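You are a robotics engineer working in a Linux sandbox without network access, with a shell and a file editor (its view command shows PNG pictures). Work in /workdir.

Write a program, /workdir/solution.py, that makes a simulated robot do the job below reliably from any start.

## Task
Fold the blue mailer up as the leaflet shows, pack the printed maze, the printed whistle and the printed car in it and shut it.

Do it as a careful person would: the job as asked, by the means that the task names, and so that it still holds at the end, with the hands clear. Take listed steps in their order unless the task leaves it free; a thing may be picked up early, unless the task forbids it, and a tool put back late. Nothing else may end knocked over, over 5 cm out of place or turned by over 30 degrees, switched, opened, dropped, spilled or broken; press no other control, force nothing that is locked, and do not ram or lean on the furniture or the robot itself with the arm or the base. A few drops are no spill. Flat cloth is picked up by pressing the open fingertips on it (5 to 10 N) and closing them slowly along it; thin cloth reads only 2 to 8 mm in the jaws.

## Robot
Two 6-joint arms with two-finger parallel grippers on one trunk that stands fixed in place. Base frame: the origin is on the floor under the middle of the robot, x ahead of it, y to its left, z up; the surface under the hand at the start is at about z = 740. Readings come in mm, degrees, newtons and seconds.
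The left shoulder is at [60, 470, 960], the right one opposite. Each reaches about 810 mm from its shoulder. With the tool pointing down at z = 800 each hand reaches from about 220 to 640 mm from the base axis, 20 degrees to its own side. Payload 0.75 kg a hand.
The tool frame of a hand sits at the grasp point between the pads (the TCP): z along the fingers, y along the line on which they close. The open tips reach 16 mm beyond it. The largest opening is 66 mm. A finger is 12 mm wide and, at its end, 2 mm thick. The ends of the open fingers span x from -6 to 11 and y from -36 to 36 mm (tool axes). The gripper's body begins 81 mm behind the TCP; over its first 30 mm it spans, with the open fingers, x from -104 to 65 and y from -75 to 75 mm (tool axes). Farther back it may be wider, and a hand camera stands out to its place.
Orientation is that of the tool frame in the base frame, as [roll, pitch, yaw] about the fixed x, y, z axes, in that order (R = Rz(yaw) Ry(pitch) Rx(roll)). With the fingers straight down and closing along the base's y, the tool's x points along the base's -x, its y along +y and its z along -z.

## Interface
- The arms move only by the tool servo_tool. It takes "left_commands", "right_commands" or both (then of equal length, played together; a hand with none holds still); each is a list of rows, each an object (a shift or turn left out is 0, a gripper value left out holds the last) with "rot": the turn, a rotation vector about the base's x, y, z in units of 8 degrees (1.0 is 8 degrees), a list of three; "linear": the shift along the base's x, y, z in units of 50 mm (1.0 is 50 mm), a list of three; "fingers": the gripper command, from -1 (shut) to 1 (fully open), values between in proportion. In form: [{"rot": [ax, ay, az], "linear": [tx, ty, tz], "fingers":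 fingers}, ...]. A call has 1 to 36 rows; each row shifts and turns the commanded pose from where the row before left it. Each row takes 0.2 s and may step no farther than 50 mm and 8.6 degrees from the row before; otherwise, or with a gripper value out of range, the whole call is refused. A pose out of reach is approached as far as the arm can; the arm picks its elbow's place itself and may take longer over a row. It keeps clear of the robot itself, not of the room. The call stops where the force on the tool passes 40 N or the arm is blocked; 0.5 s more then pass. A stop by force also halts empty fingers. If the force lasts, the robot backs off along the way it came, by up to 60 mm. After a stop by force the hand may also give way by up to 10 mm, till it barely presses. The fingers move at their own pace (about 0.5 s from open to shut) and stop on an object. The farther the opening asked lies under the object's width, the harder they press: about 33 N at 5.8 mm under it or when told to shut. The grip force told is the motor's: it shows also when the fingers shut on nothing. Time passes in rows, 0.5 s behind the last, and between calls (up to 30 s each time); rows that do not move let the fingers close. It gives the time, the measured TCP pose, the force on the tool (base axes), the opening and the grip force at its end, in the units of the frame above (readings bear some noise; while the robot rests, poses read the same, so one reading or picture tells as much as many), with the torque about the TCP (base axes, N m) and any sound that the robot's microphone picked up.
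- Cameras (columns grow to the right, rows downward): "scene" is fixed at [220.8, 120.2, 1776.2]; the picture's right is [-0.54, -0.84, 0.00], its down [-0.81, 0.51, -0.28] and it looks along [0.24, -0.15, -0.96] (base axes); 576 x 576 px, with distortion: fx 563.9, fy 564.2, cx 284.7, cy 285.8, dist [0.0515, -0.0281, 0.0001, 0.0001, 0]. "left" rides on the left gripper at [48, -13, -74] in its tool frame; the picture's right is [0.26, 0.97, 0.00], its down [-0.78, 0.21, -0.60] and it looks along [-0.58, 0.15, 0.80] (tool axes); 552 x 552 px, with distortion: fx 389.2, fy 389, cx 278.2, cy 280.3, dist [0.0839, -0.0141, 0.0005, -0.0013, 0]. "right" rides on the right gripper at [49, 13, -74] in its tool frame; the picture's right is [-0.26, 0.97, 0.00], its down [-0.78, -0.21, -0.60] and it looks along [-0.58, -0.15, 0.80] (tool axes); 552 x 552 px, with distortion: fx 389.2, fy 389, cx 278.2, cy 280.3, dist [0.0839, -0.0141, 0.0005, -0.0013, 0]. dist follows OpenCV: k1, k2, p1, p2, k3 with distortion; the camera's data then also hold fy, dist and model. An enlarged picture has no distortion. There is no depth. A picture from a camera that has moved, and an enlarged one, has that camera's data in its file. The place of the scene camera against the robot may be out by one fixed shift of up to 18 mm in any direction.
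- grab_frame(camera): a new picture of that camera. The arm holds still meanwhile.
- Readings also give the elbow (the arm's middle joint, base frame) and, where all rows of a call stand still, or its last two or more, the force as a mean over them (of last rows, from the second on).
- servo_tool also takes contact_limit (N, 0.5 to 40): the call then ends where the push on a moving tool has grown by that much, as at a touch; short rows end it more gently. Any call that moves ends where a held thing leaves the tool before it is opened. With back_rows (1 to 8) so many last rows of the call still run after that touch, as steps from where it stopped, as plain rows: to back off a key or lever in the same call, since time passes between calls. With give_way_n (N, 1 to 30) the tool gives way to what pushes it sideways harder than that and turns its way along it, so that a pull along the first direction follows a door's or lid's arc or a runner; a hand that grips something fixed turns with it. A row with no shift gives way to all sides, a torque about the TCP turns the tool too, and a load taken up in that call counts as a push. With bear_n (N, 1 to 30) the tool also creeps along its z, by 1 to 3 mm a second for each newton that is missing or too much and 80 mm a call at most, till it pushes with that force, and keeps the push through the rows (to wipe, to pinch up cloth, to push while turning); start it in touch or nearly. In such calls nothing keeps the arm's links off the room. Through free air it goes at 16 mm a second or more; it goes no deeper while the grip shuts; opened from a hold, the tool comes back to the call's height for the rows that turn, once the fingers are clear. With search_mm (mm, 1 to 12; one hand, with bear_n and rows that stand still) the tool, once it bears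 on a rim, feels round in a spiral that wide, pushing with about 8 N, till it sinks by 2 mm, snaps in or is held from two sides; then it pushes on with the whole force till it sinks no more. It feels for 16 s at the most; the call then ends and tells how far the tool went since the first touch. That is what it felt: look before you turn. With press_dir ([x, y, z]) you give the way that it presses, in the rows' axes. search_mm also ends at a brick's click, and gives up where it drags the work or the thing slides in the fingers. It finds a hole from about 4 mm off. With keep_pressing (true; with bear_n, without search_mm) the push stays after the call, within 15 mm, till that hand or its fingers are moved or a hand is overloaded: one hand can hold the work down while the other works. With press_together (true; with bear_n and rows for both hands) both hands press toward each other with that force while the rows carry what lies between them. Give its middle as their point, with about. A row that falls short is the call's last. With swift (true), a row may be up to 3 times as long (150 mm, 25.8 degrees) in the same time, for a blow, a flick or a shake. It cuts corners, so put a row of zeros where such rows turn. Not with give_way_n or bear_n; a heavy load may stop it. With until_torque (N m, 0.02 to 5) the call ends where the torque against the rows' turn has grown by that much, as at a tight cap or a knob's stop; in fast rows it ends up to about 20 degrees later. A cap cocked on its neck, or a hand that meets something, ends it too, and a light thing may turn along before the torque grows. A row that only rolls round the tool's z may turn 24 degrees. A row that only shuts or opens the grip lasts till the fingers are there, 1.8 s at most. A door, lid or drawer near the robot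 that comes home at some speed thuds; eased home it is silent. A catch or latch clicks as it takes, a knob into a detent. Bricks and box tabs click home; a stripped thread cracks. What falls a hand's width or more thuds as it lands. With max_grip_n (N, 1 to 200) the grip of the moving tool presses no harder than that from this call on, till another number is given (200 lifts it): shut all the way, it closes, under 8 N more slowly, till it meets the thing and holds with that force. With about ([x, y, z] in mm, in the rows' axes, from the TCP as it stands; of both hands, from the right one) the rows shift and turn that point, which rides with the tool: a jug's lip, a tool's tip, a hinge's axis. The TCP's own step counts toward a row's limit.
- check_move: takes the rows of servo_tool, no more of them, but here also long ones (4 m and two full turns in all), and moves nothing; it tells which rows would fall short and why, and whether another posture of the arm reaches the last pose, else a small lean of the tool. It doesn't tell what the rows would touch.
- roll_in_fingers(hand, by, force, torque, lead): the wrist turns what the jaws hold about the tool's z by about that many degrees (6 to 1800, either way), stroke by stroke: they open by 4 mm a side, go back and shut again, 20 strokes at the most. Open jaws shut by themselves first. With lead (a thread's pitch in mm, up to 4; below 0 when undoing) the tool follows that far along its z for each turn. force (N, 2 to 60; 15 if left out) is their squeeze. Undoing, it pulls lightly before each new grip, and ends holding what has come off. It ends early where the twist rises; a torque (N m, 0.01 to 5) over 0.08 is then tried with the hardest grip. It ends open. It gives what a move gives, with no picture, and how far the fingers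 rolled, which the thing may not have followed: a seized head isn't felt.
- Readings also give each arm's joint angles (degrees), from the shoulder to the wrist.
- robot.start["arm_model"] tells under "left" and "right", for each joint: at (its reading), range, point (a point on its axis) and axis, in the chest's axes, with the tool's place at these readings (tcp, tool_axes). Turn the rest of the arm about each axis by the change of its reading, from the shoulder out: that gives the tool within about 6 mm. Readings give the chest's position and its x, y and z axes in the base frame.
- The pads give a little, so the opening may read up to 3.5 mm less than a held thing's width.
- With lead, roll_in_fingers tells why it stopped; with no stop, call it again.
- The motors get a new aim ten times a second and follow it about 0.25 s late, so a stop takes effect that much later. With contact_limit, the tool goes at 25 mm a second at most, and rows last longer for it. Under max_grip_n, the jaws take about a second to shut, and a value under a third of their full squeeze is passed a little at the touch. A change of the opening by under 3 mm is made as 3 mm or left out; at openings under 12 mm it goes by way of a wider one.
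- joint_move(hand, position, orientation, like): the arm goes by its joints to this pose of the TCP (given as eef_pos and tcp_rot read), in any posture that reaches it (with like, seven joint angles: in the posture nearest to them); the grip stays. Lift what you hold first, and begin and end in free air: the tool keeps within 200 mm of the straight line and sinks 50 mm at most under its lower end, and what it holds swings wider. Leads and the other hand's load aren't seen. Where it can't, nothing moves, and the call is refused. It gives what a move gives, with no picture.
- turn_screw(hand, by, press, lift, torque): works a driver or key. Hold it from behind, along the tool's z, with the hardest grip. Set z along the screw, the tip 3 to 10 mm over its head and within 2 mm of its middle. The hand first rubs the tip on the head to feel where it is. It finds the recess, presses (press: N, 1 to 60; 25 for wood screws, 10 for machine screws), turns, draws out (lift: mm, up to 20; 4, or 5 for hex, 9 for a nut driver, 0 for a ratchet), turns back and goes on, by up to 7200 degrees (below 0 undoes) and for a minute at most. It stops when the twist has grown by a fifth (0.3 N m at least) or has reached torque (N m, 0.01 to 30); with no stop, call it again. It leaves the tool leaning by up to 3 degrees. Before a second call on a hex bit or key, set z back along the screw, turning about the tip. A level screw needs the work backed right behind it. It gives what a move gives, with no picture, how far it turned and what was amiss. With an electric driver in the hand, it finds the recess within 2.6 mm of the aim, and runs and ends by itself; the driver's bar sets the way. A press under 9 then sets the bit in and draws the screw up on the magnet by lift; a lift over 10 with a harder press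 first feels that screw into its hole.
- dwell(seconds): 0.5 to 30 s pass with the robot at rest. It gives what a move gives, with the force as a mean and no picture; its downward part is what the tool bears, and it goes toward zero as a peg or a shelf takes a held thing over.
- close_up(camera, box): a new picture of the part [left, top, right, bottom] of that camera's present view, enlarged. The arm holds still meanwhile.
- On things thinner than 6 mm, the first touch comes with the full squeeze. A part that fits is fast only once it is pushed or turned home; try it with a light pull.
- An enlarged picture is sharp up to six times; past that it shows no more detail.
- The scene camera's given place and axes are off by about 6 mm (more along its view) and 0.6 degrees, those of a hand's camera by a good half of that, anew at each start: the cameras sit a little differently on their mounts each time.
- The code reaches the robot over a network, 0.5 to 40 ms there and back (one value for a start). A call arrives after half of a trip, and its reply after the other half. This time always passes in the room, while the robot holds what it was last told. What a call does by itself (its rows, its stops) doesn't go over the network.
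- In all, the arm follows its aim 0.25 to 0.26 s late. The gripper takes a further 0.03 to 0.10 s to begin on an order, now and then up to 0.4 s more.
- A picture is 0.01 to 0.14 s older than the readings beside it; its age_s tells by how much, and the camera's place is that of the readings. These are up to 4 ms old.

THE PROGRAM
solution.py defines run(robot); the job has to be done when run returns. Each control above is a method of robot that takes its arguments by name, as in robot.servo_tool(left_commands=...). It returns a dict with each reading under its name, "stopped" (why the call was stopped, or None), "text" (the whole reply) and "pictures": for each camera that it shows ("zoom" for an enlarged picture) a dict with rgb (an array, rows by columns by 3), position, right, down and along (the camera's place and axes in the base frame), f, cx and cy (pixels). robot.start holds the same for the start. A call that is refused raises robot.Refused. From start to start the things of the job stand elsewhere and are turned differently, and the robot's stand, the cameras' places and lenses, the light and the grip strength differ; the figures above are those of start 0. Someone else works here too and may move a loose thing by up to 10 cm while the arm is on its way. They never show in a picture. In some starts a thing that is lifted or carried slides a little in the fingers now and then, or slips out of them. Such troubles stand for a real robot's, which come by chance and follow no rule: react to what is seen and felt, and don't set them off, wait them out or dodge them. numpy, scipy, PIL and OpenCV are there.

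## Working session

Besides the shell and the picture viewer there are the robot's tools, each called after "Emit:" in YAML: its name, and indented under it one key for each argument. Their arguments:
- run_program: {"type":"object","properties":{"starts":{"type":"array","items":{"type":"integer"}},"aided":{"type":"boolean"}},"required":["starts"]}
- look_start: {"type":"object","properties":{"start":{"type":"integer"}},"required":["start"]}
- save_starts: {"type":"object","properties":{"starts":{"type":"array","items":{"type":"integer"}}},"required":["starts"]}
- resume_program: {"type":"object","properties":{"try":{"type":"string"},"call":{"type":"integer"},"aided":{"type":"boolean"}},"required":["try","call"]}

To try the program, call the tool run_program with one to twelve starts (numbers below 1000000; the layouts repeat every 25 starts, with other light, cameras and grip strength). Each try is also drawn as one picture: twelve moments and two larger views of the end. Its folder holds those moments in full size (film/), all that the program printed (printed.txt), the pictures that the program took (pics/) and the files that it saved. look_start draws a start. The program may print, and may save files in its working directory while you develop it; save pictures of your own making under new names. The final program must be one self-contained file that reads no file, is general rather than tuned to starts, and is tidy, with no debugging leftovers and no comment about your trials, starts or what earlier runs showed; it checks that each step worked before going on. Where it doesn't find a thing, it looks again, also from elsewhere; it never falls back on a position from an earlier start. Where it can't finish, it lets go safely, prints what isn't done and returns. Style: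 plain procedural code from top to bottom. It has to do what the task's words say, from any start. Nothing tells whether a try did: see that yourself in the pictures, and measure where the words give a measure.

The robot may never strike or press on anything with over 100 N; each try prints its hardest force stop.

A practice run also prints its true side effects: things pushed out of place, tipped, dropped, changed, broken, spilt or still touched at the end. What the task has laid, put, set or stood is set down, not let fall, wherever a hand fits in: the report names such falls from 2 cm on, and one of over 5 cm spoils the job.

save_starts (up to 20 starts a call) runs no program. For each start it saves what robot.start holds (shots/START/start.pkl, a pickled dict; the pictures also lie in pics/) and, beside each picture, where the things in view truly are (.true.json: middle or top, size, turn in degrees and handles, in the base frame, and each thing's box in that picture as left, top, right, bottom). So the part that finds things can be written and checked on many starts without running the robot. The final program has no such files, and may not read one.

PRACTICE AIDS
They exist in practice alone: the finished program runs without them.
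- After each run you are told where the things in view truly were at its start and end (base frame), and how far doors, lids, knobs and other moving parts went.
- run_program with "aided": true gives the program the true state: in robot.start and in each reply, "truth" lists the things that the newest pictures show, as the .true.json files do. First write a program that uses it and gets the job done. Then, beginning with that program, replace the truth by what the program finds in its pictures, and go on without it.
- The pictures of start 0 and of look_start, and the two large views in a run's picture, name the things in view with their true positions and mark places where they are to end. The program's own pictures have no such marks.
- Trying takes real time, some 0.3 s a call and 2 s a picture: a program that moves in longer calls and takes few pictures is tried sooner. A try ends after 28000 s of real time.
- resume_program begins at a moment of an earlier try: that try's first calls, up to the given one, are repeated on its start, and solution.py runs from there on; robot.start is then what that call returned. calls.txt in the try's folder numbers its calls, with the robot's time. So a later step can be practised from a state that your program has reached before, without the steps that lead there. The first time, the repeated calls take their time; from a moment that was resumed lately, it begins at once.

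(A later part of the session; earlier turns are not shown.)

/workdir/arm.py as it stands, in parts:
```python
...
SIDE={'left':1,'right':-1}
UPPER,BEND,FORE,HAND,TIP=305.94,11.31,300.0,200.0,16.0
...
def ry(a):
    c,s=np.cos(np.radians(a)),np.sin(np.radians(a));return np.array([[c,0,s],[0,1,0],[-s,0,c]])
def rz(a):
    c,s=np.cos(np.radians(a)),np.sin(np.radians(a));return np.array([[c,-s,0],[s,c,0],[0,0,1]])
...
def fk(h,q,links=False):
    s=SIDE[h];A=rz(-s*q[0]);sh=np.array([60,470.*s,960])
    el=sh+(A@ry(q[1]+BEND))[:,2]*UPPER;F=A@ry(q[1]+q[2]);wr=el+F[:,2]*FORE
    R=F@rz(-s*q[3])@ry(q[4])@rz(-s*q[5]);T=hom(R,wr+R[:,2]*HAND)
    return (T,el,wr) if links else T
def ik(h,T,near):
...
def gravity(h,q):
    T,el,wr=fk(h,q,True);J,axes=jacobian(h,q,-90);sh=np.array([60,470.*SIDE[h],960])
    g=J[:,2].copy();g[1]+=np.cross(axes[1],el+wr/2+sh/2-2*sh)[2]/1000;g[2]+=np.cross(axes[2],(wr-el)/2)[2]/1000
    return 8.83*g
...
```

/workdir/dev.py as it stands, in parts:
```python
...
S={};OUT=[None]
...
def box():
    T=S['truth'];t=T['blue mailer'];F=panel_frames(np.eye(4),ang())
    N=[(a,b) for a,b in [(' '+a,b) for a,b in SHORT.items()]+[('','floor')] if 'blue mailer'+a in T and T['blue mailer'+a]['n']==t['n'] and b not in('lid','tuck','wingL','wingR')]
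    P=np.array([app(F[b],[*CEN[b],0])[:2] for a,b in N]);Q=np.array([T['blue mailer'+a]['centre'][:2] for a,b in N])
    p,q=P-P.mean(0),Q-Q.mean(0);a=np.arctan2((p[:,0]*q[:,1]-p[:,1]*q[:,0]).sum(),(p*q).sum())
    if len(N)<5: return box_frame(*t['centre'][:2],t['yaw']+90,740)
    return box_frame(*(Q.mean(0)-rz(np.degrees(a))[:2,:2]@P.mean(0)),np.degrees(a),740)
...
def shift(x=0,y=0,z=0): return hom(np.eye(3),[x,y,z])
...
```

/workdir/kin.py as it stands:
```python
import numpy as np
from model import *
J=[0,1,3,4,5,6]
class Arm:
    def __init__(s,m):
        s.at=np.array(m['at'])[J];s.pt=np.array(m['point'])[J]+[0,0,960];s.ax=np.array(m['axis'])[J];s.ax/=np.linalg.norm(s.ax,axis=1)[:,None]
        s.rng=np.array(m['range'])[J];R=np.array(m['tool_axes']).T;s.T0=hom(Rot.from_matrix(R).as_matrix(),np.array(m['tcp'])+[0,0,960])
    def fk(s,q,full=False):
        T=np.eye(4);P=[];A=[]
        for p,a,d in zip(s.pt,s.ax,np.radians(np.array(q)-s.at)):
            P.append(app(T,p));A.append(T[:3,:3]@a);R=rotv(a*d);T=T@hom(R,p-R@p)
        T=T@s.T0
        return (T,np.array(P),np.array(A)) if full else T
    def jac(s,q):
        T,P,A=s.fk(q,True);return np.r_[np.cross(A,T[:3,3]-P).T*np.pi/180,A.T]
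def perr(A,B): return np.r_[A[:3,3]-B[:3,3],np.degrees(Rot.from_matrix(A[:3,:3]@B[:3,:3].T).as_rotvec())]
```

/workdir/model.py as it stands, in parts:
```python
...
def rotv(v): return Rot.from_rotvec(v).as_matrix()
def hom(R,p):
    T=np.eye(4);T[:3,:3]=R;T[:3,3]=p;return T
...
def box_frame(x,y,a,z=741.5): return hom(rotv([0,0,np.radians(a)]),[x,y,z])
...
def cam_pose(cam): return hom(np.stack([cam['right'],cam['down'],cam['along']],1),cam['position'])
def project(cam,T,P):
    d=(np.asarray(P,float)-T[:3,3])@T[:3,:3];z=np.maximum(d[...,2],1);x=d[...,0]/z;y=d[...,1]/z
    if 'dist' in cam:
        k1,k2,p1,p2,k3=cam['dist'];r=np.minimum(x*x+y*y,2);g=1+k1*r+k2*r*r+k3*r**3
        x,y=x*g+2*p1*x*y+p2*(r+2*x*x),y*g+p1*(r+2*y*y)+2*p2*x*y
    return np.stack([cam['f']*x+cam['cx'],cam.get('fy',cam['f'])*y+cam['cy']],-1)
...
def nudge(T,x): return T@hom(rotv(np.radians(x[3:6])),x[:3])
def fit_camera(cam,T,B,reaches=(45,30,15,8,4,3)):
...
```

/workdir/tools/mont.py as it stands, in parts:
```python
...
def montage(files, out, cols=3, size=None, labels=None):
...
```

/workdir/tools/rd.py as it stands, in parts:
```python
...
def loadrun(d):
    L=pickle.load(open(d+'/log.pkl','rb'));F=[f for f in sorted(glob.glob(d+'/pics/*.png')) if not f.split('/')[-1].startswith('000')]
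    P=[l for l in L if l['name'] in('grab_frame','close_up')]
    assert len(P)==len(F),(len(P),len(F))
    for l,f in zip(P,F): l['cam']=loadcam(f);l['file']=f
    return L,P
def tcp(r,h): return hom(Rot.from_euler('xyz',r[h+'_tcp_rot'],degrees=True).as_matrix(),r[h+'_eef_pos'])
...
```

```bash
cd /workdir; cat tools/rd.py tools/cal3.py exp/e22.py exp/e21.py tools/plan.py tools/mont.py tools/angs.py; ls runs | tail -8; ls runs/062_start0 runs/062_start0/pics | head -30; du -sh runs; df -h /workdir | tail -1
```

```text
import sys,glob,pickle,json,numpy as np,cv2
sys.path.insert(0,'/workdir');sys.path.insert(0,'/workdir/tools')
from mont import montage
from model import *
np.set_printoptions(precision=1,suppress=True,linewidth=200)
def loadcam(f):
    cam={k:(np.array(v) if isinstance(v,list) else v) for k,v in json.load(open(f[:-3]+'json')).items()};cam['rgb']=cv2.imread(f)[...,::-1].copy();return cam
def loadrun(d):
    L=pickle.load(open(d+'/log.pkl','rb'));F=[f for f in sorted(glob.glob(d+'/pics/*.png')) if not f.split('/')[-1].startswith('000')]
    P=[l for l in L if l['name'] in('grab_frame','close_up')]
    assert len(P)==len(F),(len(P),len(F))
    for l,f in zip(P,F): l['cam']=loadcam(f);l['file']=f
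    return L,P
def tcp(r,h): return hom(Rot.from_euler('xyz',r[h+'_tcp_rot'],degrees=True).as_matrix(),r[h+'_eef_pos'])
def last(): return sorted(glob.glob('/workdir/runs/*'))[-1]
from rd import *
from arm import *
for d in sys.argv[1:]:
  B,st,out=pickle.load(open(d+'/cal.pkl','rb'));res={}
  for h in ('left','right'):
    V=[o for o in out if o[0]==h]
    Q=[ik(h,o[2],o[1]) for o in V]
    def f(x):
        r=[]
        for o,q in zip(V,Q):
            i=o[4];C=nudge(fk(h,q+x[:6])@np.linalg.inv(fk(h,q))@o[3],x[6:12]);r.append(((project(o[5],C,i['P'][::2])-i['m'][::2])*i['n'][::2]).sum(1))
        return np.r_[np.concatenate(r),x[:6]/3,x[6:9]/.7,x[9:12]/.1]
    r=least_squares(f,np.zeros(12),loss='soft_l1');res[h]=r.x;print(h,r.x,np.mean(abs(r.fun)))
  pickle.dump(res,open('cal_%s.pkl'%d.split('start')[1],'wb'))
def go(robot):
    import coll
    begin(robot,'zero');B=box();home(1,1);rng=np.random.default_rng(int(B[0,3]))
    park('left');park('right');zoom(app(B,[60,0,0]),270)
    for h,s in SIDE.items():
        c=look(h)['pictures'][h];M=np.linalg.inv(tip(h))@cam_pose(c);n=0
        while n<22:
            R=orient(s,rng.uniform(-5,75),rng.uniform(-20,40),rng.uniform(-110,200));ax=R@M[:3,:3]@unit([0,-.25,1])
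            if ax[2]>-.5: continue
            p=app(B,[rng.uniform(0,110),s*rng.uniform(0,70),0])-ax*rng.uniform(220,320);T=hom(R,p-R@M[:3,3]);q=ikp(h,T)
            if gap(fk(h,q)@TIPT,T)[0]>.5 or q[4]<20 or q[4]>115 or abs(q[3])>160 or abs(q[5])>160 or q[2]<15: continue
            P=np.concatenate(list(coll.parts(h,q,66).values()))
            if P[:,2].min()<810 or P[:,0].max()>570 or np.hypot(np.maximum(P[:,0]-175,0),np.maximum(abs(P[:,2]-860)-30,0)).min()<40: continue
            try: fly(h,T,1 if n%4 else -.3)
            except Abort: continue
            look(h);n+=1
        park(h)
def go(robot):
    begin(robot,resume=('059_start3',294));B=box()
    hold_top('left',14);close('right');park('right');unhold('left');park('left');wait(10);show('end','left');zoom(app(B,[0,0,60]),150)
"""offline search of tool orientations along a tip path (box frame, given for the LEFT side, mirrored for right)"""
import sys;sys.path.insert(0,'/workdir')
import numpy as np
from scipy.spatial import cKDTree
from arm import *
import coll
def sd(a): return np.sin(np.radians(a))
def cd(a): return np.cos(np.radians(a))
def thin(P,step):
    k=np.unique(np.floor(P/step).astype(int),axis=0,return_index=True)[1];return P[k]
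BODY=np.concatenate([thin(v,9) for v in coll.PARTS.values()]);FING=thin(coll.FING,5);CUBE=thin(coll.CUBE,7)
def hand(h,w):
    f=FING+[0,w/2,0];return np.r_[f,f*[1,-1,1]],np.r_[BODY,CUBE+[0,-13*SIDE[h],0]]
GRID={}
for n,(_,_,_,poly) in PANELS.items():
    lo,hi=poly.min(0),poly.max(0);G=np.stack(np.meshgrid(np.arange(lo[0],hi[0],3.),np.arange(lo[1],hi[1],3.)),-1).reshape(-1,2)
    E=np.concatenate([np.linspace(a,b,int(np.linalg.norm(b-a)/3)+2) for a,b in zip(poly,np.roll(poly,-1,0))])
    G=np.r_[G[inside(poly,G)],E];GRID[n]=np.c_[G,np.zeros(len(G))]
def cloud(ang,names):
    F=panel_frames(hom(np.eye(3),[0,0,1.5]),ang);return np.concatenate([app(F[n],GRID[n]) for n in names])
def orient(s,out,fwd,yaw):
    """lean by out (to own side) and fwd (to the robot, -u); yaw 0: tool x along +u (housing to the robot), +90: housing to own side"""
    t=np.hypot(out,fwd)+1e-9;d=np.array([-fwd,s*out,0])/t
    return rotv(np.cross([0,0,1],d)*np.radians(t))@frame([0,0,-1],[cd(yaw),-s*sd(yaw),0])
def mirror_name(n): return n[:-1]+{'L':'R','R':'L'}[n[-1]] if n[-1] in 'LR' else n
def margins(h,B,T):
    W=B@T;q=ik(h,W@hom(np.eye(3),[0,0,-TIP]),None);F,el,wr=fk(h,q,True)
    if np.linalg.norm(F[:3,3]+TIP*F[:3,2]-W[:3,3])>.5: return q,-9,wr,el
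    return q,min((170-abs(q[3]))/1.5,(170-abs(q[5]))/1.5,(q[4]-12),(122-q[4])/1.5,(q[2]-8)/1.5,(68-q[1])),wr,el
def score(h,B,p,o,w,trees,other,detail=False):
    s=SIDE[h];R=orient(s,*o);c=np.array(p,float)*[1,s,1]
    if callable(w): w,c=w(R,c,s)
    T=hom(R,c);q,j,wr,el=margins(h,B,T)
    if j<0 and not detail: return j-20,q
    f,b=hand(h,w);d=-f[:,2];F=app(T,f);P=app(T,b);D={'joint':j}
    Bi=np.linalg.inv(B);arm=app(Bi,np.linspace(wr,el,16))
    D['table']=min(P[:,2].min()-2,arm[:,2].min()-35,(F[:,2]+np.maximum(0,12-d*.3))[d>8].min())
    W=app(B,P);D['trunk']=np.hypot(np.maximum(W[:,0]-175,0),np.maximum(abs(W[:,2]-860)-30,0)).min()-4
    if min(D.values())<0 and not detail: return min(D.values())-10,q
    rest,pushed=trees
    D['body']=min(rest.query(P,distance_upper_bound=20)[0].min(),pushed.query(P,distance_upper_bound=20)[0].min(),rest.query(arm,distance_upper_bound=55)[0].min()-33)-2
    k=d>-1;D['finger']=(rest.query(F[k],distance_upper_bound=20)[0]+np.maximum(0,6-d[k]*.2)).min()-2
    k=d>20;D['push']=(pushed.query(F[k],distance_upper_bound=20)[0]+np.maximum(0,12-(d[k]-20)*.15)).min()-2
    if other is not None: D['other']=min(other.query(np.r_[F,P],distance_upper_bound=25)[0].min()-5,other.query(arm,distance_upper_bound=60)[0].min()-38)
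    return (D if detail else min(min(D.values()),15)),q
def other_tree(h,B,hold):
    if hold is None: return None
    g='left' if h=='right' else 'right';s=SIDE[g];T=hom(orient(s,*hold[1]),np.array(hold[0],float)*[1,s,1]);q=margins(g,B,T)[0]
    return cKDTree(app(np.linalg.inv(B),np.concatenate(list(coll.parts(g,q,0).values()))))
def trees(h,ang,push):
    if h=='right': ang={mirror_name(k):v for k,v in ang.items()};push=[mirror_name(n) for n in push]
    return cKDTree(cloud(ang,[n for n in PANELS if n not in push and n!='floor' and (ang.get(n,0) or n[:3] not in('out','top','inn') or ang.get('outer'+n[-1],0))])),cKDTree(cloud(ang,push))
def plan(way,hands=('left','right'),B=box_frame(390,-96,0,740),hold=None,outs=range(-20,81,10),fwds=range(-40,51,10),yaws=range(-120,241,20),maxstep=35,pen=.02):
    C=np.array([(a,b,c) for a in outs for b in fwds for c in yaws if np.hypot(a,b)<=88],float);OT={h:other_tree(h,B,hold) for h in hands}
    cost=None;backs=[];Qp=None;keep=[]
    for p,w,ang,push in way:
        TR={h:trees(h,ang,push) for h in hands};sc=np.full(len(C),-99.);Q=np.zeros((len(C),6*len(hands)))
        for i,o in enumerate(C):
            v=99
            for k,h in enumerate(hands):
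                a,Q[i,6*k:6*k+6]=score(h,B,p,o,w,TR[h],OT[h]);v=min(v,a)
                if v<0: break
            sc[i]=v
        I=np.where(sc>0)[0];print('  feasible',len(I),'best %.0f'%sc.max(),flush=True)
        if not len(I): return
        c=np.exp(-sc[I]/4)*10
        if cost is not None:
            d=np.linalg.norm(C[I][:,None]-C[keep[-1]][None],axis=2);dq=abs(Q[I][:,None]-Qp[None]).max(2)
            M=cost[None]+pen*d*d/20+1e3*((d>maxstep)|(dq>75));backs.append(M.argmin(1));c=c+M.min(1)
        cost=c;keep.append(I);Qp=Q[I]
    i=cost.argmin();print('cost %.1f'%cost[i]);O=[C[keep[-1][i]]]
    for b,I in zip(backs[::-1],keep[-2::-1]): i=b[i];O.insert(0,C[I[i]])
    check(way,O,hands,B,hold)
def check(way,O,hands=('left','right'),B=box_frame(390,-96,0,740),hold=None):
    for (p,w,ang,push),o in zip(way,O):
        r=[score(h,B,p,o,w,trees(h,ang,push),other_tree(h,B,hold),True)[0] for h in hands]
        print(np.round(p).astype(int),np.round(o).astype(int),' | '.join(' '.join('%s=%.0f'%kv for kv in D.items() if kv[1]<14) for D in r))
import sys, cv2, numpy as np
def montage(files, out, cols=3, size=None, labels=None):
    ims=[]
    for i,f in enumerate(files):
        im=cv2.imread(f) if isinstance(f,str) else f.copy()
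        if size: im=cv2.resize(im,(size,int(size*im.shape[0]/im.shape[1])),interpolation=cv2.INTER_AREA if size<im.shape[1] else cv2.INTER_CUBIC)
        lab=labels[i] if labels else (f[-28:] if isinstance(f,str) else str(i))
        cv2.putText(im,lab,(4,16),0,0.5,(0,0,0),3);cv2.putText(im,lab,(4,16),0,0.5,(0,255,255),1)
        ims.append(im)
    h=max(i.shape[0] for i in ims);w=max(i.shape[1] for i in ims)
    rows=(len(ims)+cols-1)//cols
    M=np.zeros((rows*h,cols*w,3),np.uint8)
    for i,im in enumerate(ims):
        r,c=divmod(i,cols);M[r*h:r*h+im.shape[0],c*w:c*w+im.shape[1]]=im
    cv2.imwrite(out,M)
if __name__=='__main__':
    montage(sys.argv[4:],sys.argv[1],int(sys.argv[2]),int(sys.argv[3]) or None)
import sys,pickle,glob
sys.path.insert(0,'/workdir')
from dev import SHORT
d=glob.glob('/workdir/runs/%s_*'%sys.argv[1])[0];a,b=int(sys.argv[2]),int(sys.argv[3]);names=sys.argv[4:]
inv={v:k for k,v in SHORT.items()}
for l in pickle.load(open(d+'/log.pkl','rb')):
    if a<=l['n']<=b:
        T=l['state']['truth'];print(l['n'],l['name'][:5],'t=%.0f'%l['read']['clock'],*['%s=%.1f%s'%(k,T['blue mailer '+inv[k]]['now'],'' if T['blue mailer '+inv[k]]['n']==l['n'] else '?') for k in names])
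058_start3
059_start3
060_start3
061_start3
062_start0
062_start13
062_start18
062_start8
runs/062_start0:
calls.txt
film
film.png
log.pkl
pics
printed.txt
solution.py

runs/062_start0/pics:
000_left.json
000_left.png
000_right.json
000_right.png
000_scene.json
000_scene.png
007_zoom.json
007_zoom.png
008_left.json
008_left.png
010_left.json
010_left.png
013_left.json
013_left.png
016_left.json
016_left.png
018_left.json
018_left.png
022_left.json
022_left.png
450M	runs
/dev/vda        252G  2.0G   80G   3% /
```

View /workdir/start0/pics/000_scene.png

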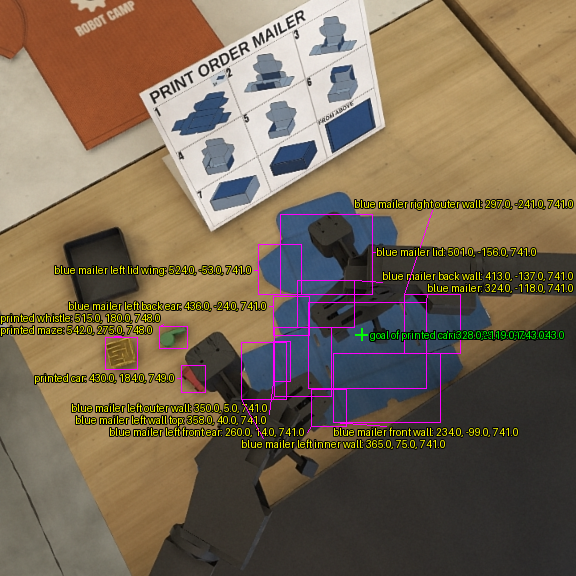

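```bash
cd /workdir; f=$(ls runs/062_start8/pics/*_left.png | sed -n 2,13p); python3 tools/mont.py view/a.png 4 400 $f; python3 tools/mont.py view/b.png 2 700 runs/062_start*/pics/007_zoom.png; cat runs/062_start8/pics/007_zoom.json; cat runs/062_start8/pics/008_left.json; cat tools/cal2.py
```

```text
{"position": [142.7, -34.6, 1726.9], "right": [0.34, -0.9404, 0.0], "down": [-0.9041, -0.3268, -0.2754], "along": [0.259, 0.0936, -0.9613], "f": 1092.5, "cx": 236.3, "cy": 271.1, "age_s": 0.1}{"position": [329.0, 316.5, 1020.3], "right": [-0.2583, 0.9661, 0.0018], "down": [0.7752, 0.2061, 0.5972], "along": [0.5765, 0.1556, -0.8021], "f": 389.2, "cx": 278.2, "cy": 280.3, "fy": 389.0, "dist": [0.0839, -0.0141, 0.0005, -0.0013, 0], "model": "radial", "age_s": 0.096}from rd import *
from kin import *
def grav(A,q):
    T,P,X=A.fk(q,True);com=[(P[1]+P[2])/2,(P[2]+P[4])/2,P[4]*0.45+T[:3,3]*0.55];m=[0.9,0.9,0.9];first=[1,2,5]
    tau=np.zeros(6)
    for c,mm,f in zip(com,m,first):
        for j in range(f+1): tau[j]+=X[j]@np.cross(c-P[j],[0,0,-9.81*mm])/1000
    return tau
for d in sys.argv[1:]:
  B,st,out=pickle.load(open(d+'/cal.pkl','rb'))
  for h in ('left','right'):
    A=Arm(st['arm_model'][h]);V=[o for o in out if o[0]==h]
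    G=[grav(A,o[1]) for o in V]
    for name,use in (('off',[1,0,0,0]),('off+mount',[1,1,0,0]),('+grav',[1,1,1,0]),('+base',[1,1,1,1])):
        def camT(x,o,g):
            q=o[1];dq=x[:6]+x[12:18]*g*use[2]
            D=A.fk(q+dq)@np.linalg.inv(A.fk(q))
            if use[3]: D=hom(np.eye(3),x[21:24])@hom(rotv(np.radians(x[24:27])),A.pt[1]-rotv(np.radians(x[24:27]))@A.pt[1])@D
            return nudge(D@o[3],x[6:12]*use[1])
        def f(x):
            r=[]
            dB=B@box_frame(x[18],x[19],x[20],0)@np.linalg.inv(B)
            for o,g in zip(V,G):
                i=o[4];r.append(((project(o[5],camT(x,o,g),app(dB,i['P'][::2]))-i['m'][::2])*i['n'][::2]).sum(1))
            return np.r_[np.concatenate(r),x[:6]/3,x[6:9]/2,x[9:12]/.3,x[12:18]/1,x[18:21]/.3,x[21:24]/3,x[24:27]/.5]
        r=least_squares(f,np.zeros(27),loss='soft_l1');x=r.x
        print(d[-6:],h,name,'res px',round(np.mean(abs(r.fun[:-27])),2),'off',x[:6].round(2),'mount',x[6:12],'g',np.array2string(x[12:18],precision=2),'B',x[18:21],'base',x[21:])
```

View /workdir/view/a.png

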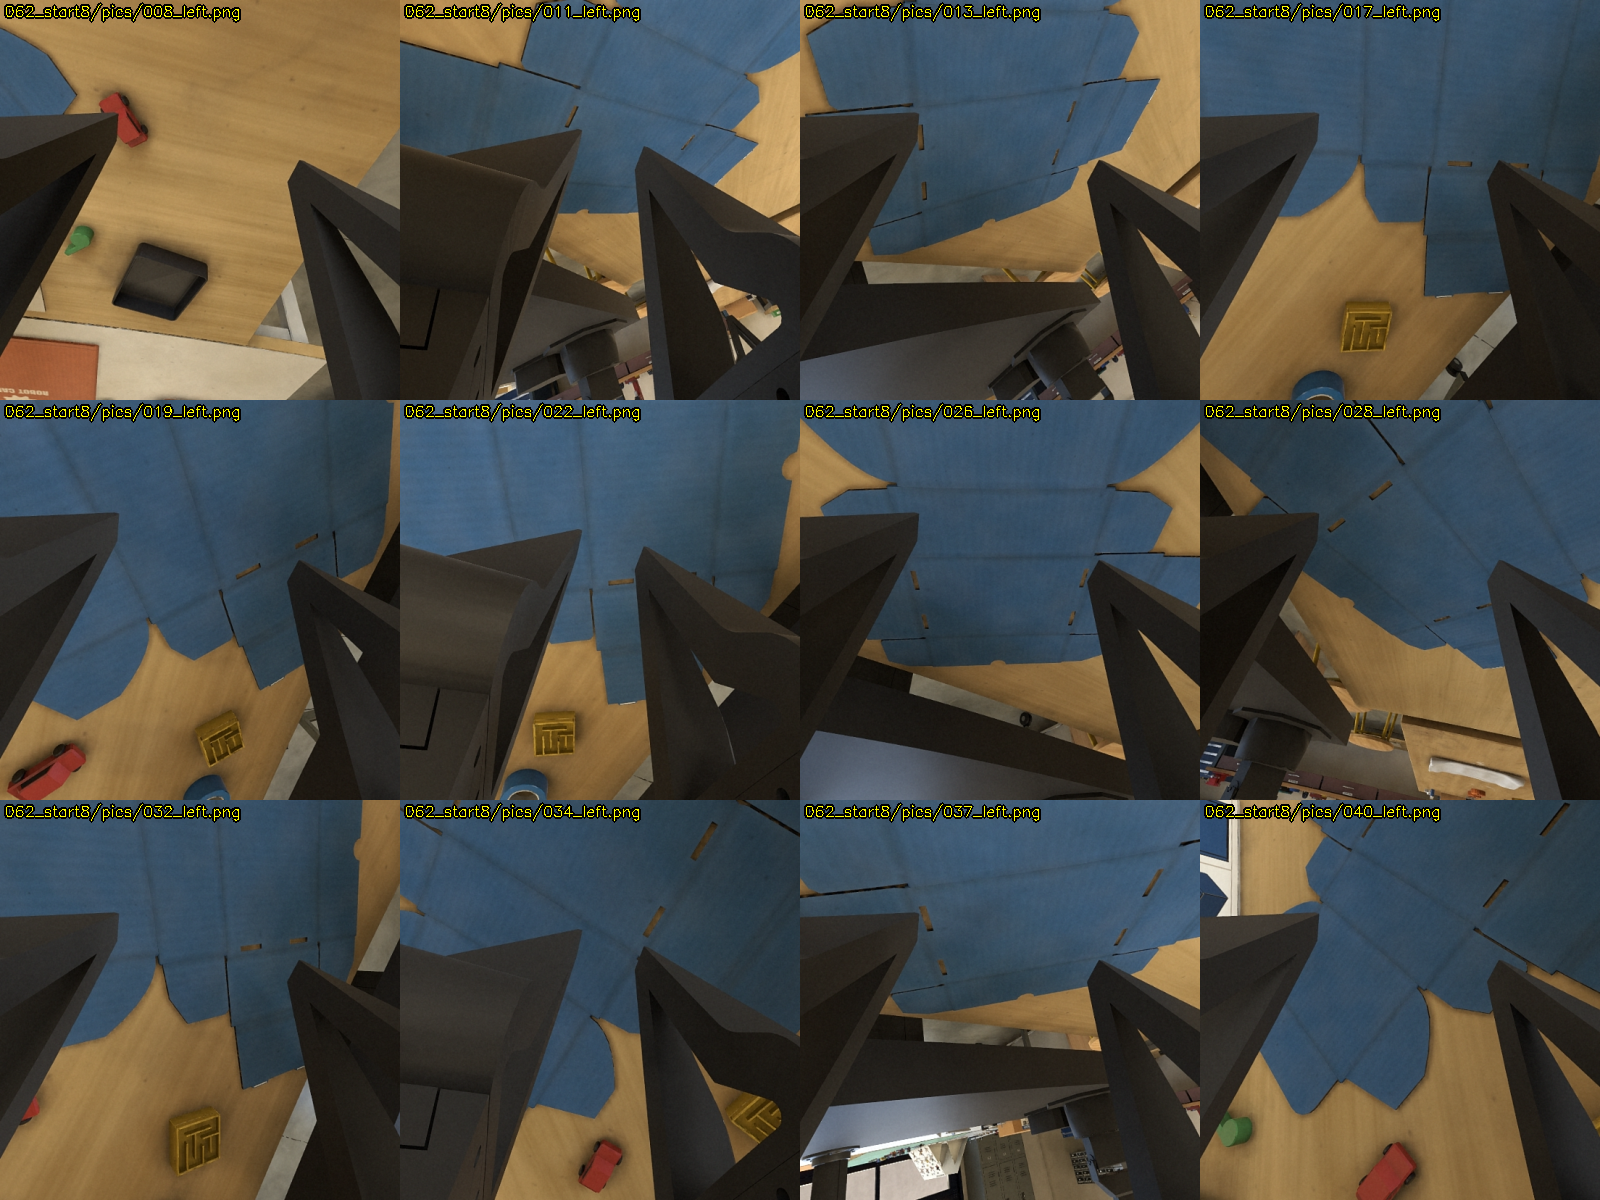

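View /workdir/view/b.png

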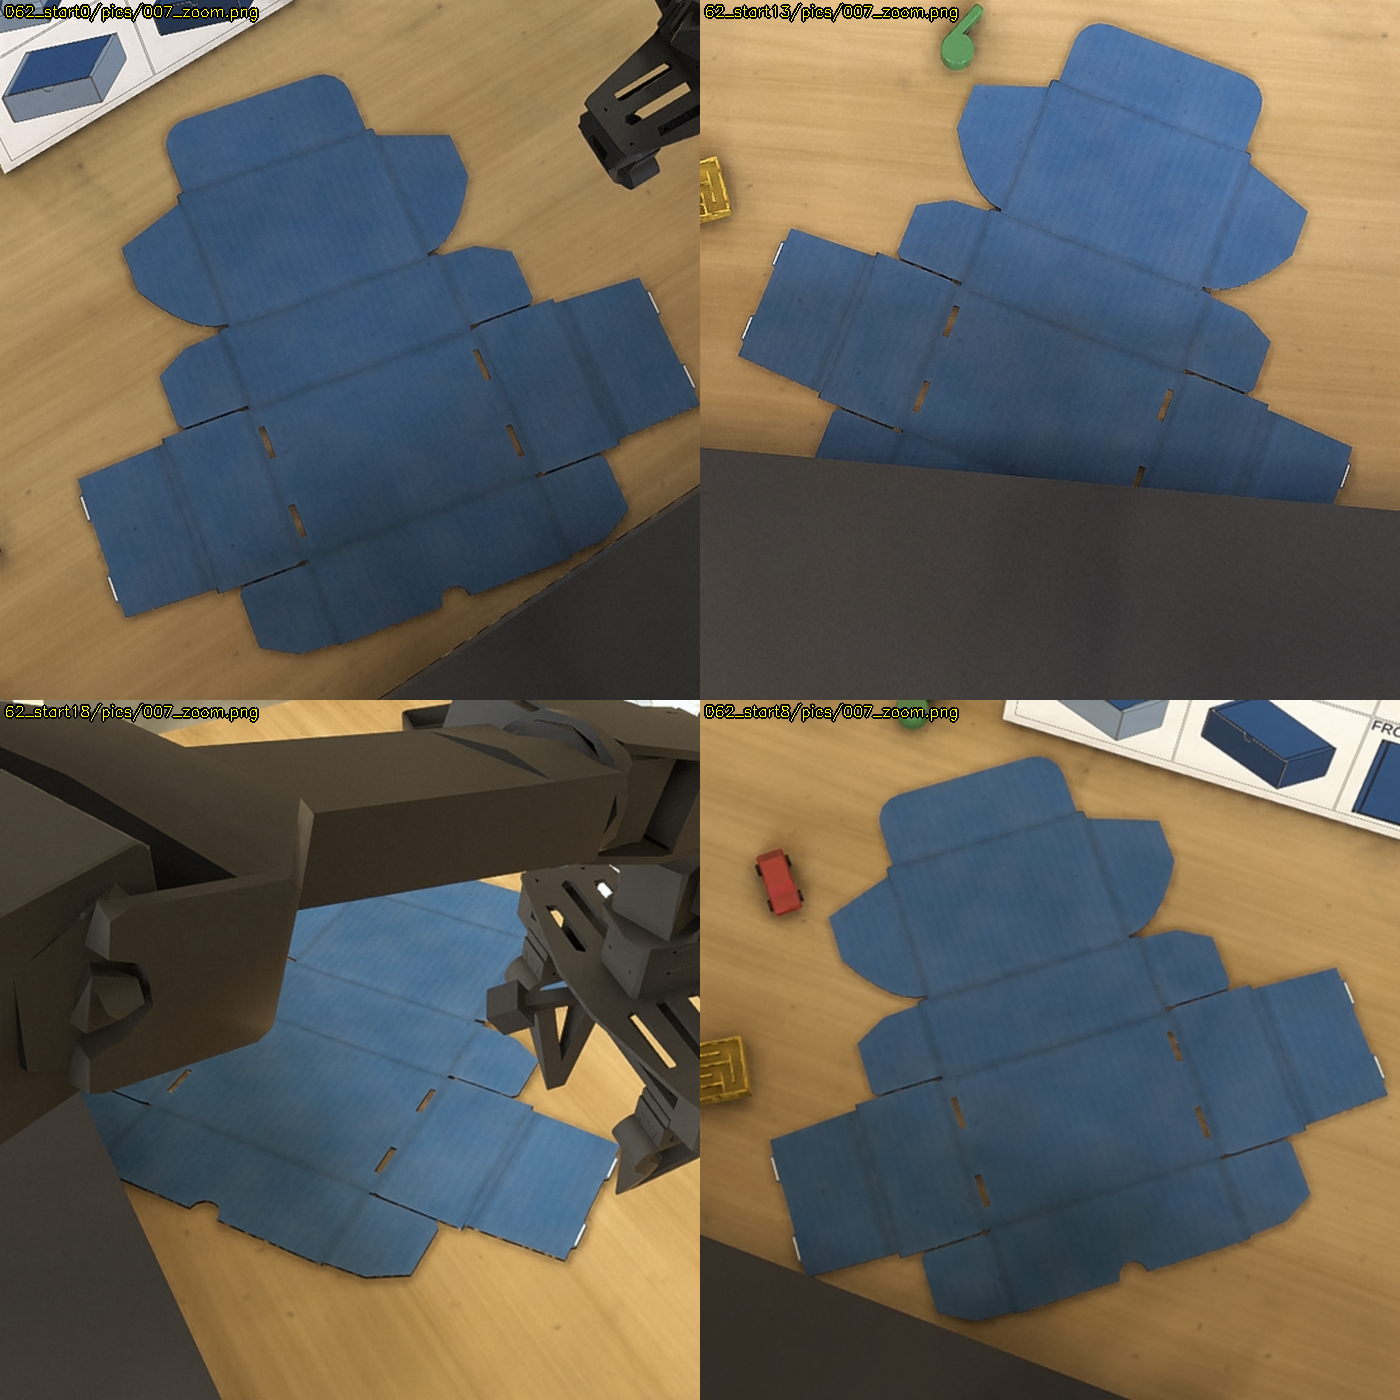

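```bash
cd /workdir; cat > tools/cal4.py <<'E'
from rd import *
from arm import *
import dev
for d in sys.argv[1:]:
    L,P=loadrun(d);dev.S.update(L[0]['state']);B=dev.box()@dev.shift(z=1.5);out=[]
    print(d,'B',B[:3,3],dev.S['truth']['blue mailer']['centre'])
    for h in ('left','right'):
        V=[l for l in P if l['name']=='grab_frame' and l['k']['camera']==h];x=np.zeros(12);done=[]
        def camT(x,v): return nudge(fk(h,v['q']+x[:6])@v['M'],x[6:12])
        for l in V[1:]:
            q=ik(h,tcp(l['read'],h),None);v=dict(h=h,q=q,M=np.linalg.inv(fk(h,q))@cam_pose(l['cam']),cam={k:a for k,a in l['cam'].items() if k!='rgb'},file=l['file'],l=l['n'],dir=l['state']['dir'][h],goal=l['state']['q'][h])
            C,i=fit_camera(l['cam'],camT(x,v),B,(45,30,15,8,4,3) if len(done)<4 else (15,8,4,3));v.update(C=C,i=i)
            if len(i['P'])>40 and np.median(abs(i['res']))<.7: done.append(v)
            else: print('bad',l['file'],len(i['P']))
            f=lambda x:np.r_[np.concatenate([((project(v['cam'],camT(x,v),v['i']['P'][::3])-v['i']['m'][::3])*v['i']['n'][::3]).sum(1) for v in done]+[[]]),x[:6]/3,x[6:9]/3,x[9:12]/.3]
            r=least_squares(f,x,loss='cauchy');x=r.x
        print(h,len(done),np.array2string(x,precision=2),'res %.2f'%np.mean(abs(r.fun)),'own %.2f'%np.mean([np.mean(abs(v['i']['res'])) for v in done]));out+=done
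    pickle.dump((B,out),open(d+'/cal.pkl','wb'))
E
cd tools; time python3 cal4.py ../runs/062_start{0,8,13,18}; cd ..; python3 - <<'E'
import pickle,numpy as np
np.set_printoptions(precision=0,suppress=True)
print([tuple(int(a) for a in pickle.load(open(f'shots/{i}/start.pkl','rb'))['pictures']['scene']['position']) for i in range(30)])
E
```

```text
../runs/062_start0 B [ 323.6 -118.1  741.5] [324.0, -118.0, 741.0]
left 22 [-0.75 -0.09  0.15  3.48 -1.88  3.89  1.45  0.22 -2.98  0.2   0.1  -0.02] res 0.96 own 0.25
right 22 [ 0.15 -0.19  0.12 -0.   -0.57  0.88 -0.1   1.96 -1.85 -0.1   0.27  0.12] res 0.69 own 0.31
../runs/062_start8 B [361.8 -27.7 741.5] [362.0, -28.0, 741.0]
left 22 [-0.02 -0.25  0.61  0.53 -1.77 -1.79 -2.33  4.41 -6.12 -0.21 -0.15 -0.11] res 0.90 own 0.26
bad ../runs/062_start8/pics/096_right.png 37
right 21 [ 2.31 -0.25 -0.04 -4.28 -1.88  5.41  1.5   1.51  0.98 -0.57  0.49  0.08] res 1.11 own 0.36
../runs/062_start13 B [238.3 -60.  741.5] [238.0, -60.0, 741.0]
bad ../runs/062_start13/pics/010_left.png 32
bad ../runs/062_start13/pics/057_left.png 12
left 20 [ 1.25  0.36 -0.27 -2.44 -0.7  -1.03 -0.37  2.27 -3.61 -0.25 -0.29 -0.05] res 0.67 own 0.29
bad ../runs/062_start13/pics/094_right.png 24
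right 21 [-0.4   0.17 -0.4   0.51  0.76 -3.91  3.81  1.36  2.16  0.06 -0.12 -0.07] res 0.69 own 0.29
../runs/062_start18 B [328.6 -46.9 741.5] [328.0, -47.0, 741.0]
left 22 [ 0.74  0.5  -0.56 -1.41 -0.33 -1.46  2.83  2.71  3.51 -0.35 -0.01 -0.01] res 1.52 own 0.34
right 22 [ -2.27  -0.08   0.5    6.64  -1.09   0.48  -1.65   3.77 -12.98  -0.86   0.07   0.11] res 1.72 own 0.40
[(220, 120, 1776), (228, 100, 1753), (128, -44, 2072), (45, -22, 1719), (3, 205, 2047), (88, -65, 2078), (155, 41, 1709), (118, 60, 1724), (142, -34, 1726), (176, -44, 1776), (44, 62, 1700), (42, 170, 1673), (124, -146, 1737), (151, 40, 1761), (210, 161, 1777), (54, 27, 2053), (202, -35, 1774), (157, 54, 1715), (125, -599, 1351), (209, -3, 1738), (168, 210, 1713), (77, 77, 2065), (157, 129, 1746), (41, 66, 2050), (67, 87, 1690), (104, -83, 1756), (219, 242, 1722), (223, -24, 1735), (-57, 155, 2043), (-82, 75, 2057)]
real	0m29.406s
user	0m37.956s
sys	0m0.283s
```

```bash
cd /workdir; cat > tools/cal5.py <<'E'
from rd import *
from arm import *
def grav6(h,q):
    return gravity(h,q)
def fkx(h,q,dl):
    s=SIDE[h];A=rz(-s*q[0]);sh=np.array([60,470.*s,960])
    el=sh+(A@ry(q[1]+BEND))[:,2]*(UPPER+dl[0]);F=A@ry(q[1]+q[2]);wr=el+F[:,2]*(FORE+dl[1])
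    R=F@rz(-s*q[3])@ry(q[4])@rz(-s*q[5]);return hom(R,wr+R[:,2]*HAND)
groups=dict(g=(slice(12,18),1.5),sg=(slice(18,24),.5),dr=(slice(24,30),.5),gain=(slice(30,36),1),base=(slice(36,42),np.array([4,4,4,.5,.5,.5])),len=(slice(42,44),3),sin=(slice(44,56),.5),B=(slice(56,60),np.array([.5,.5,.7,.1])))
for d in sys.argv[2:]:
  B,out=pickle.load(open(d+'/cal.pkl','rb'))
  for h in SIDE:
    V=[v for v in out if v['h']==h]
    for v in V:
        v['G']=gravity(h,v['q']);i=v['i'];w,U=np.linalg.eigh(i['cov']+np.diag([.1]*3+[.02]*3)**2);v['W']=(U/np.sqrt(w)).T
    line=[]
    for use in sys.argv[1].split(','):
        sig=np.r_[[3]*6,[4]*3,[.35]*3,np.zeros(48)]
        for g in use.split('+'):
            if g in groups: sig[groups[g][0]]=groups[g][1]
        I=np.where(sig>0)[0]
        def err(y):
            x=np.zeros(60);x[I]=y;E=[]
            for v in V:
                q=v['q'];dq=x[:6]+x[12:18]*v['G']+x[18:24]*np.tanh(v['G']/.05)+x[24:30]*v['dir']+x[30:36]*(q-[50,20,70,0,70,0])/57+x[44:50]*np.sin(np.radians(q))+x[50:56]*np.cos(np.radians(q))
                sh=np.array([60,470.*SIDE[h],960]);Rb=rotv(np.radians(x[39:42]));Bd=B@box_frame(x[56],x[57],x[59],x[58])@np.linalg.inv(B)
                C=Bd@hom(Rb,sh-Rb@sh+x[36:39])@nudge(fkx(h,q+dq,x[42:44])@v['M'],x[6:12]);D=np.linalg.inv(v['C'])@C
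                E.append(np.r_[D[:3,3],np.degrees(Rot.from_matrix(D[:3,:3]).as_rotvec())])
            return np.array(E),x
        f=lambda y:np.r_[np.concatenate([v['W']@e for v,e in zip(V,err(y)[0])]),y/sig[I]]
        r=least_squares(f,np.zeros(len(I)),loss='soft_l1',f_scale=3);E,x=err(r.x)
        line.append('%s:%.2f'%(use,np.mean(abs(r.fun[:-len(I)]))))
    print(d[-7:],h,*line)
    if '-v' in sys.argv[1] or 1: print('    off',x[:6],'mnt',x[6:12],*[f'{g} {np.array2string(x[groups[g][0]],precision=2)}' for g in use.split('+') if g in groups],'medE',np.array2string(np.median(abs(E),0),precision=2))
E
cd tools; time python3 cal5.py B,B+g,B+sg,B+dr,B+gain,B+base,B+len,B+sin,B+g+sg+dr ../runs/062_start{0,8,13,18}
```

```text
_start0 left B:1.34 B+g:1.24 B+sg:1.31 B+dr:1.21 B+gain:1.18 B+base:1.10 B+len:1.40 B+sin:1.15 B+g+sg+dr:1.08
    off [-0.7 -1.   0.8  3.4 -2.   4.1] mnt [ 0.1 -1.6  2.7  0.3  0.3  0.1] B [-2.7   4.31 -2.82  0.1 ] g [ 0.   -0.04  0.14 -0.12  0.04 -0.  ] sg [ 0.    0.03 -0.02  0.03  0.01  0.  ] dr [ 0.01 -0.01 -0.03 -0.08 -0.02 -0.04] medE [0.51 0.54 0.22 0.08 0.1  0.03]
_start0 right B:1.19 B+g:1.14 B+sg:1.18 B+dr:1.07 B+gain:1.10 B+base:1.14 B+len:1.19 B+sin:1.06 B+g+sg+dr:1.05
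    off [ 0.1 -0.1 -0.  -0.1 -0.5  0.7] mnt [ 0.1  1.4 -1.1 -0.2  0.2  0.1] B [-1.19 -0.94  0.28 -0.18] g [ 0.   -0.01  0.02  0.03  0.13 -0.  ] sg [ 0.    0.    0.    0.   -0.03 -0.  ] dr [ 0.    0.04 -0.01 -0.02 -0.   -0.06] medE [0.57 0.82 0.51 0.15 0.13 0.07]
_start8 left B:1.78 B+g:1.74 B+sg:1.77 B+dr:1.34 B+gain:1.51 B+base:1.76 B+len:1.69 B+sin:1.40 B+g+sg+dr:1.24
    off [-0.  -0.4  0.6  0.5 -1.8 -1.8] mnt [-1.8  2.9 -5.  -0.4 -0.2 -0.1] B [-0.04  2.56 -0.84  0.08] g [ 0.   -0.01  0.06  0.25  0.13  0.  ] sg [-0.    0.01 -0.02  0.03 -0.01 -0.  ] dr [ 0.01  0.01 -0.02 -0.06 -0.03 -0.27] medE [0.62 0.71 0.43 0.15 0.17 0.04]
_start8 right B:2.31 B+g:2.10 B+sg:2.18 B+dr:1.89 B+gain:1.89 B+base:2.11 B+len:2.18 B+sin:1.77 B+g+sg+dr:1.80
    off [ 2.3 -0.3  0.  -4.2 -1.8  4.7] mnt [ 1.8  1.9  1.4 -0.5  0.3  0.3] B [-1.76  0.34 -0.67 -0.41] g [-0.   -0.02  0.1  -0.17  0.07  0.  ] sg [ 0.    0.01 -0.   -0.03  0.01 -0.  ] dr [ 0.01  0.   -0.02 -0.   -0.02 -0.21] medE [1.45 1.4  0.76 0.21 0.2  0.1 ]
start13 left B:1.26 B+g:1.25 B+sg:1.23 B+dr:1.13 B+gain:1.15 B+base:1.24 B+len:1.20 B+sin:1.09 B+g+sg+dr:1.09
    off [ 1.2  0.3 -0.3 -2.5 -0.7 -1.4] mnt [-0.9  2.5 -4.  -0.2 -0.1 -0. ] B [-0.05 -1.12  0.59  0.32] g [-0.   -0.02 -0.    0.01 -0.1  -0.  ] sg [ 0.   -0.01  0.01  0.01 -0.02  0.  ] dr [ 0.01  0.02  0.01 -0.04  0.01 -0.05] medE [1.03 0.88 0.64 0.16 0.24 0.06]
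start13 right B:1.27 B+g:0.96 B+sg:1.07 B+dr:1.22 B+gain:0.94 B+base:0.85 B+len:1.24 B+sin:0.93 B+g+sg+dr:0.89
    off [-0.5 -0.2  0.3  0.8  0.7 -3.8] mnt [ 3.5  0.9  2.9  0.  -0.  -0.1] B [ 0.89 -0.18 -0.    0.42] g [-0.   -0.02  0.1  -0.24  0.13  0.  ] sg [-0.    0.01 -0.01 -0.01  0.02  0.  ] dr [ 0.01 -0.01  0.01 -0.   -0.03 -0.01] medE [0.39 0.51 0.4  0.08 0.1  0.05]
start18 left B:3.19 B+g:3.09 B+sg:3.12 B+dr:2.06 B+gain:2.78 B+base:3.06 B+len:3.13 B+sin:2.76 B+g+sg+dr:2.02
    off [ 0.7  0.3 -0.3 -1.4 -0.3 -1.6] mnt [ 3.1  2.1  3.6 -0.4 -0.  -0. ] B [-0.31  0.24 -1.27  0.15] g [-0.    0.02  0.03  0.03  0.15  0.  ] sg [-0.   -0.01  0.01  0.    0.01 -0.  ] dr [-0.06 -0.01 -0.08 -0.1  -0.05 -0.4 ] medE [1.04 1.26 0.5  0.24 0.19 0.1 ]
start18 right B:3.19 B+g:2.88 B+sg:3.06 B+dr:2.53 B+gain:2.51 B+base:3.09 B+len:3.19 B+sin:2.34 B+g+sg+dr:2.31
    off [-2.3 -0.5  1.3  6.6 -1.   0.8] mnt [ -0.9   2.7 -10.2  -0.8   0.2   0.1] B [-3.89 -1.02 -0.75  0.07] g [ 0.   -0.02  0.31 -0.59  0.15  0.  ] sg [ 0.    0.01 -0.04 -0.03 -0.13 -0.  ] dr [-0.04 -0.01 -0.19  0.03 -0.12 -0.23] medE [1.37 0.86 0.74 0.07 0.19 0.14]
real	1m21.015s
user	1m21.149s
sys	0m0.052s
```

```bash
cd /workdir; cat > /tmp/t.py <<'E'
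import sys;sys.path.insert(0,'/workdir/tools')
from rd import *
from arm import *
L,P=loadrun('runs/062_start8');ims=[]
for h in SIDE:
  V=[l for l in P if l['name']=='grab_frame' and l['k']['camera']==h]
  for l in (V[3],V[5]):
    c=l['cam'];M=np.linalg.inv(tcp(l['read'],h))@cam_pose(c);w=l['read'][h+'_width'];print(h,w,M[:3,3])
    im=np.clip(c['rgb'][100:330,60:490,::-1]*2.,0,255).astype(np.uint8);im=cv2.resize(im,None,fx=2,fy=2,interpolation=cv2.INTER_CUBIC)
    for s in (1,-1):
        for p in ([6,s*w/2,16],[6,s*(w/2+2),16],[-5,s*w/2,16],[-5,s*(w/2+2),16]):
            q=(project(c,M,p)-[60,100])*2+.5;cv2.circle(im,tuple(q.round().astype(int)),2,(0,0,255),-1)
    ims.append(im)
montage(ims,'view/a.png',2)
E
python3 /tmp/t.py
```

```text
left 65.5 [ 48.2 -12.2 -74.1]
left 22.7 [ 48.3 -11.6 -74.1]
right 65.5 [ 47.6  14.  -73.3]
right 22.7 [ 48.4  13.1 -72.6]
```

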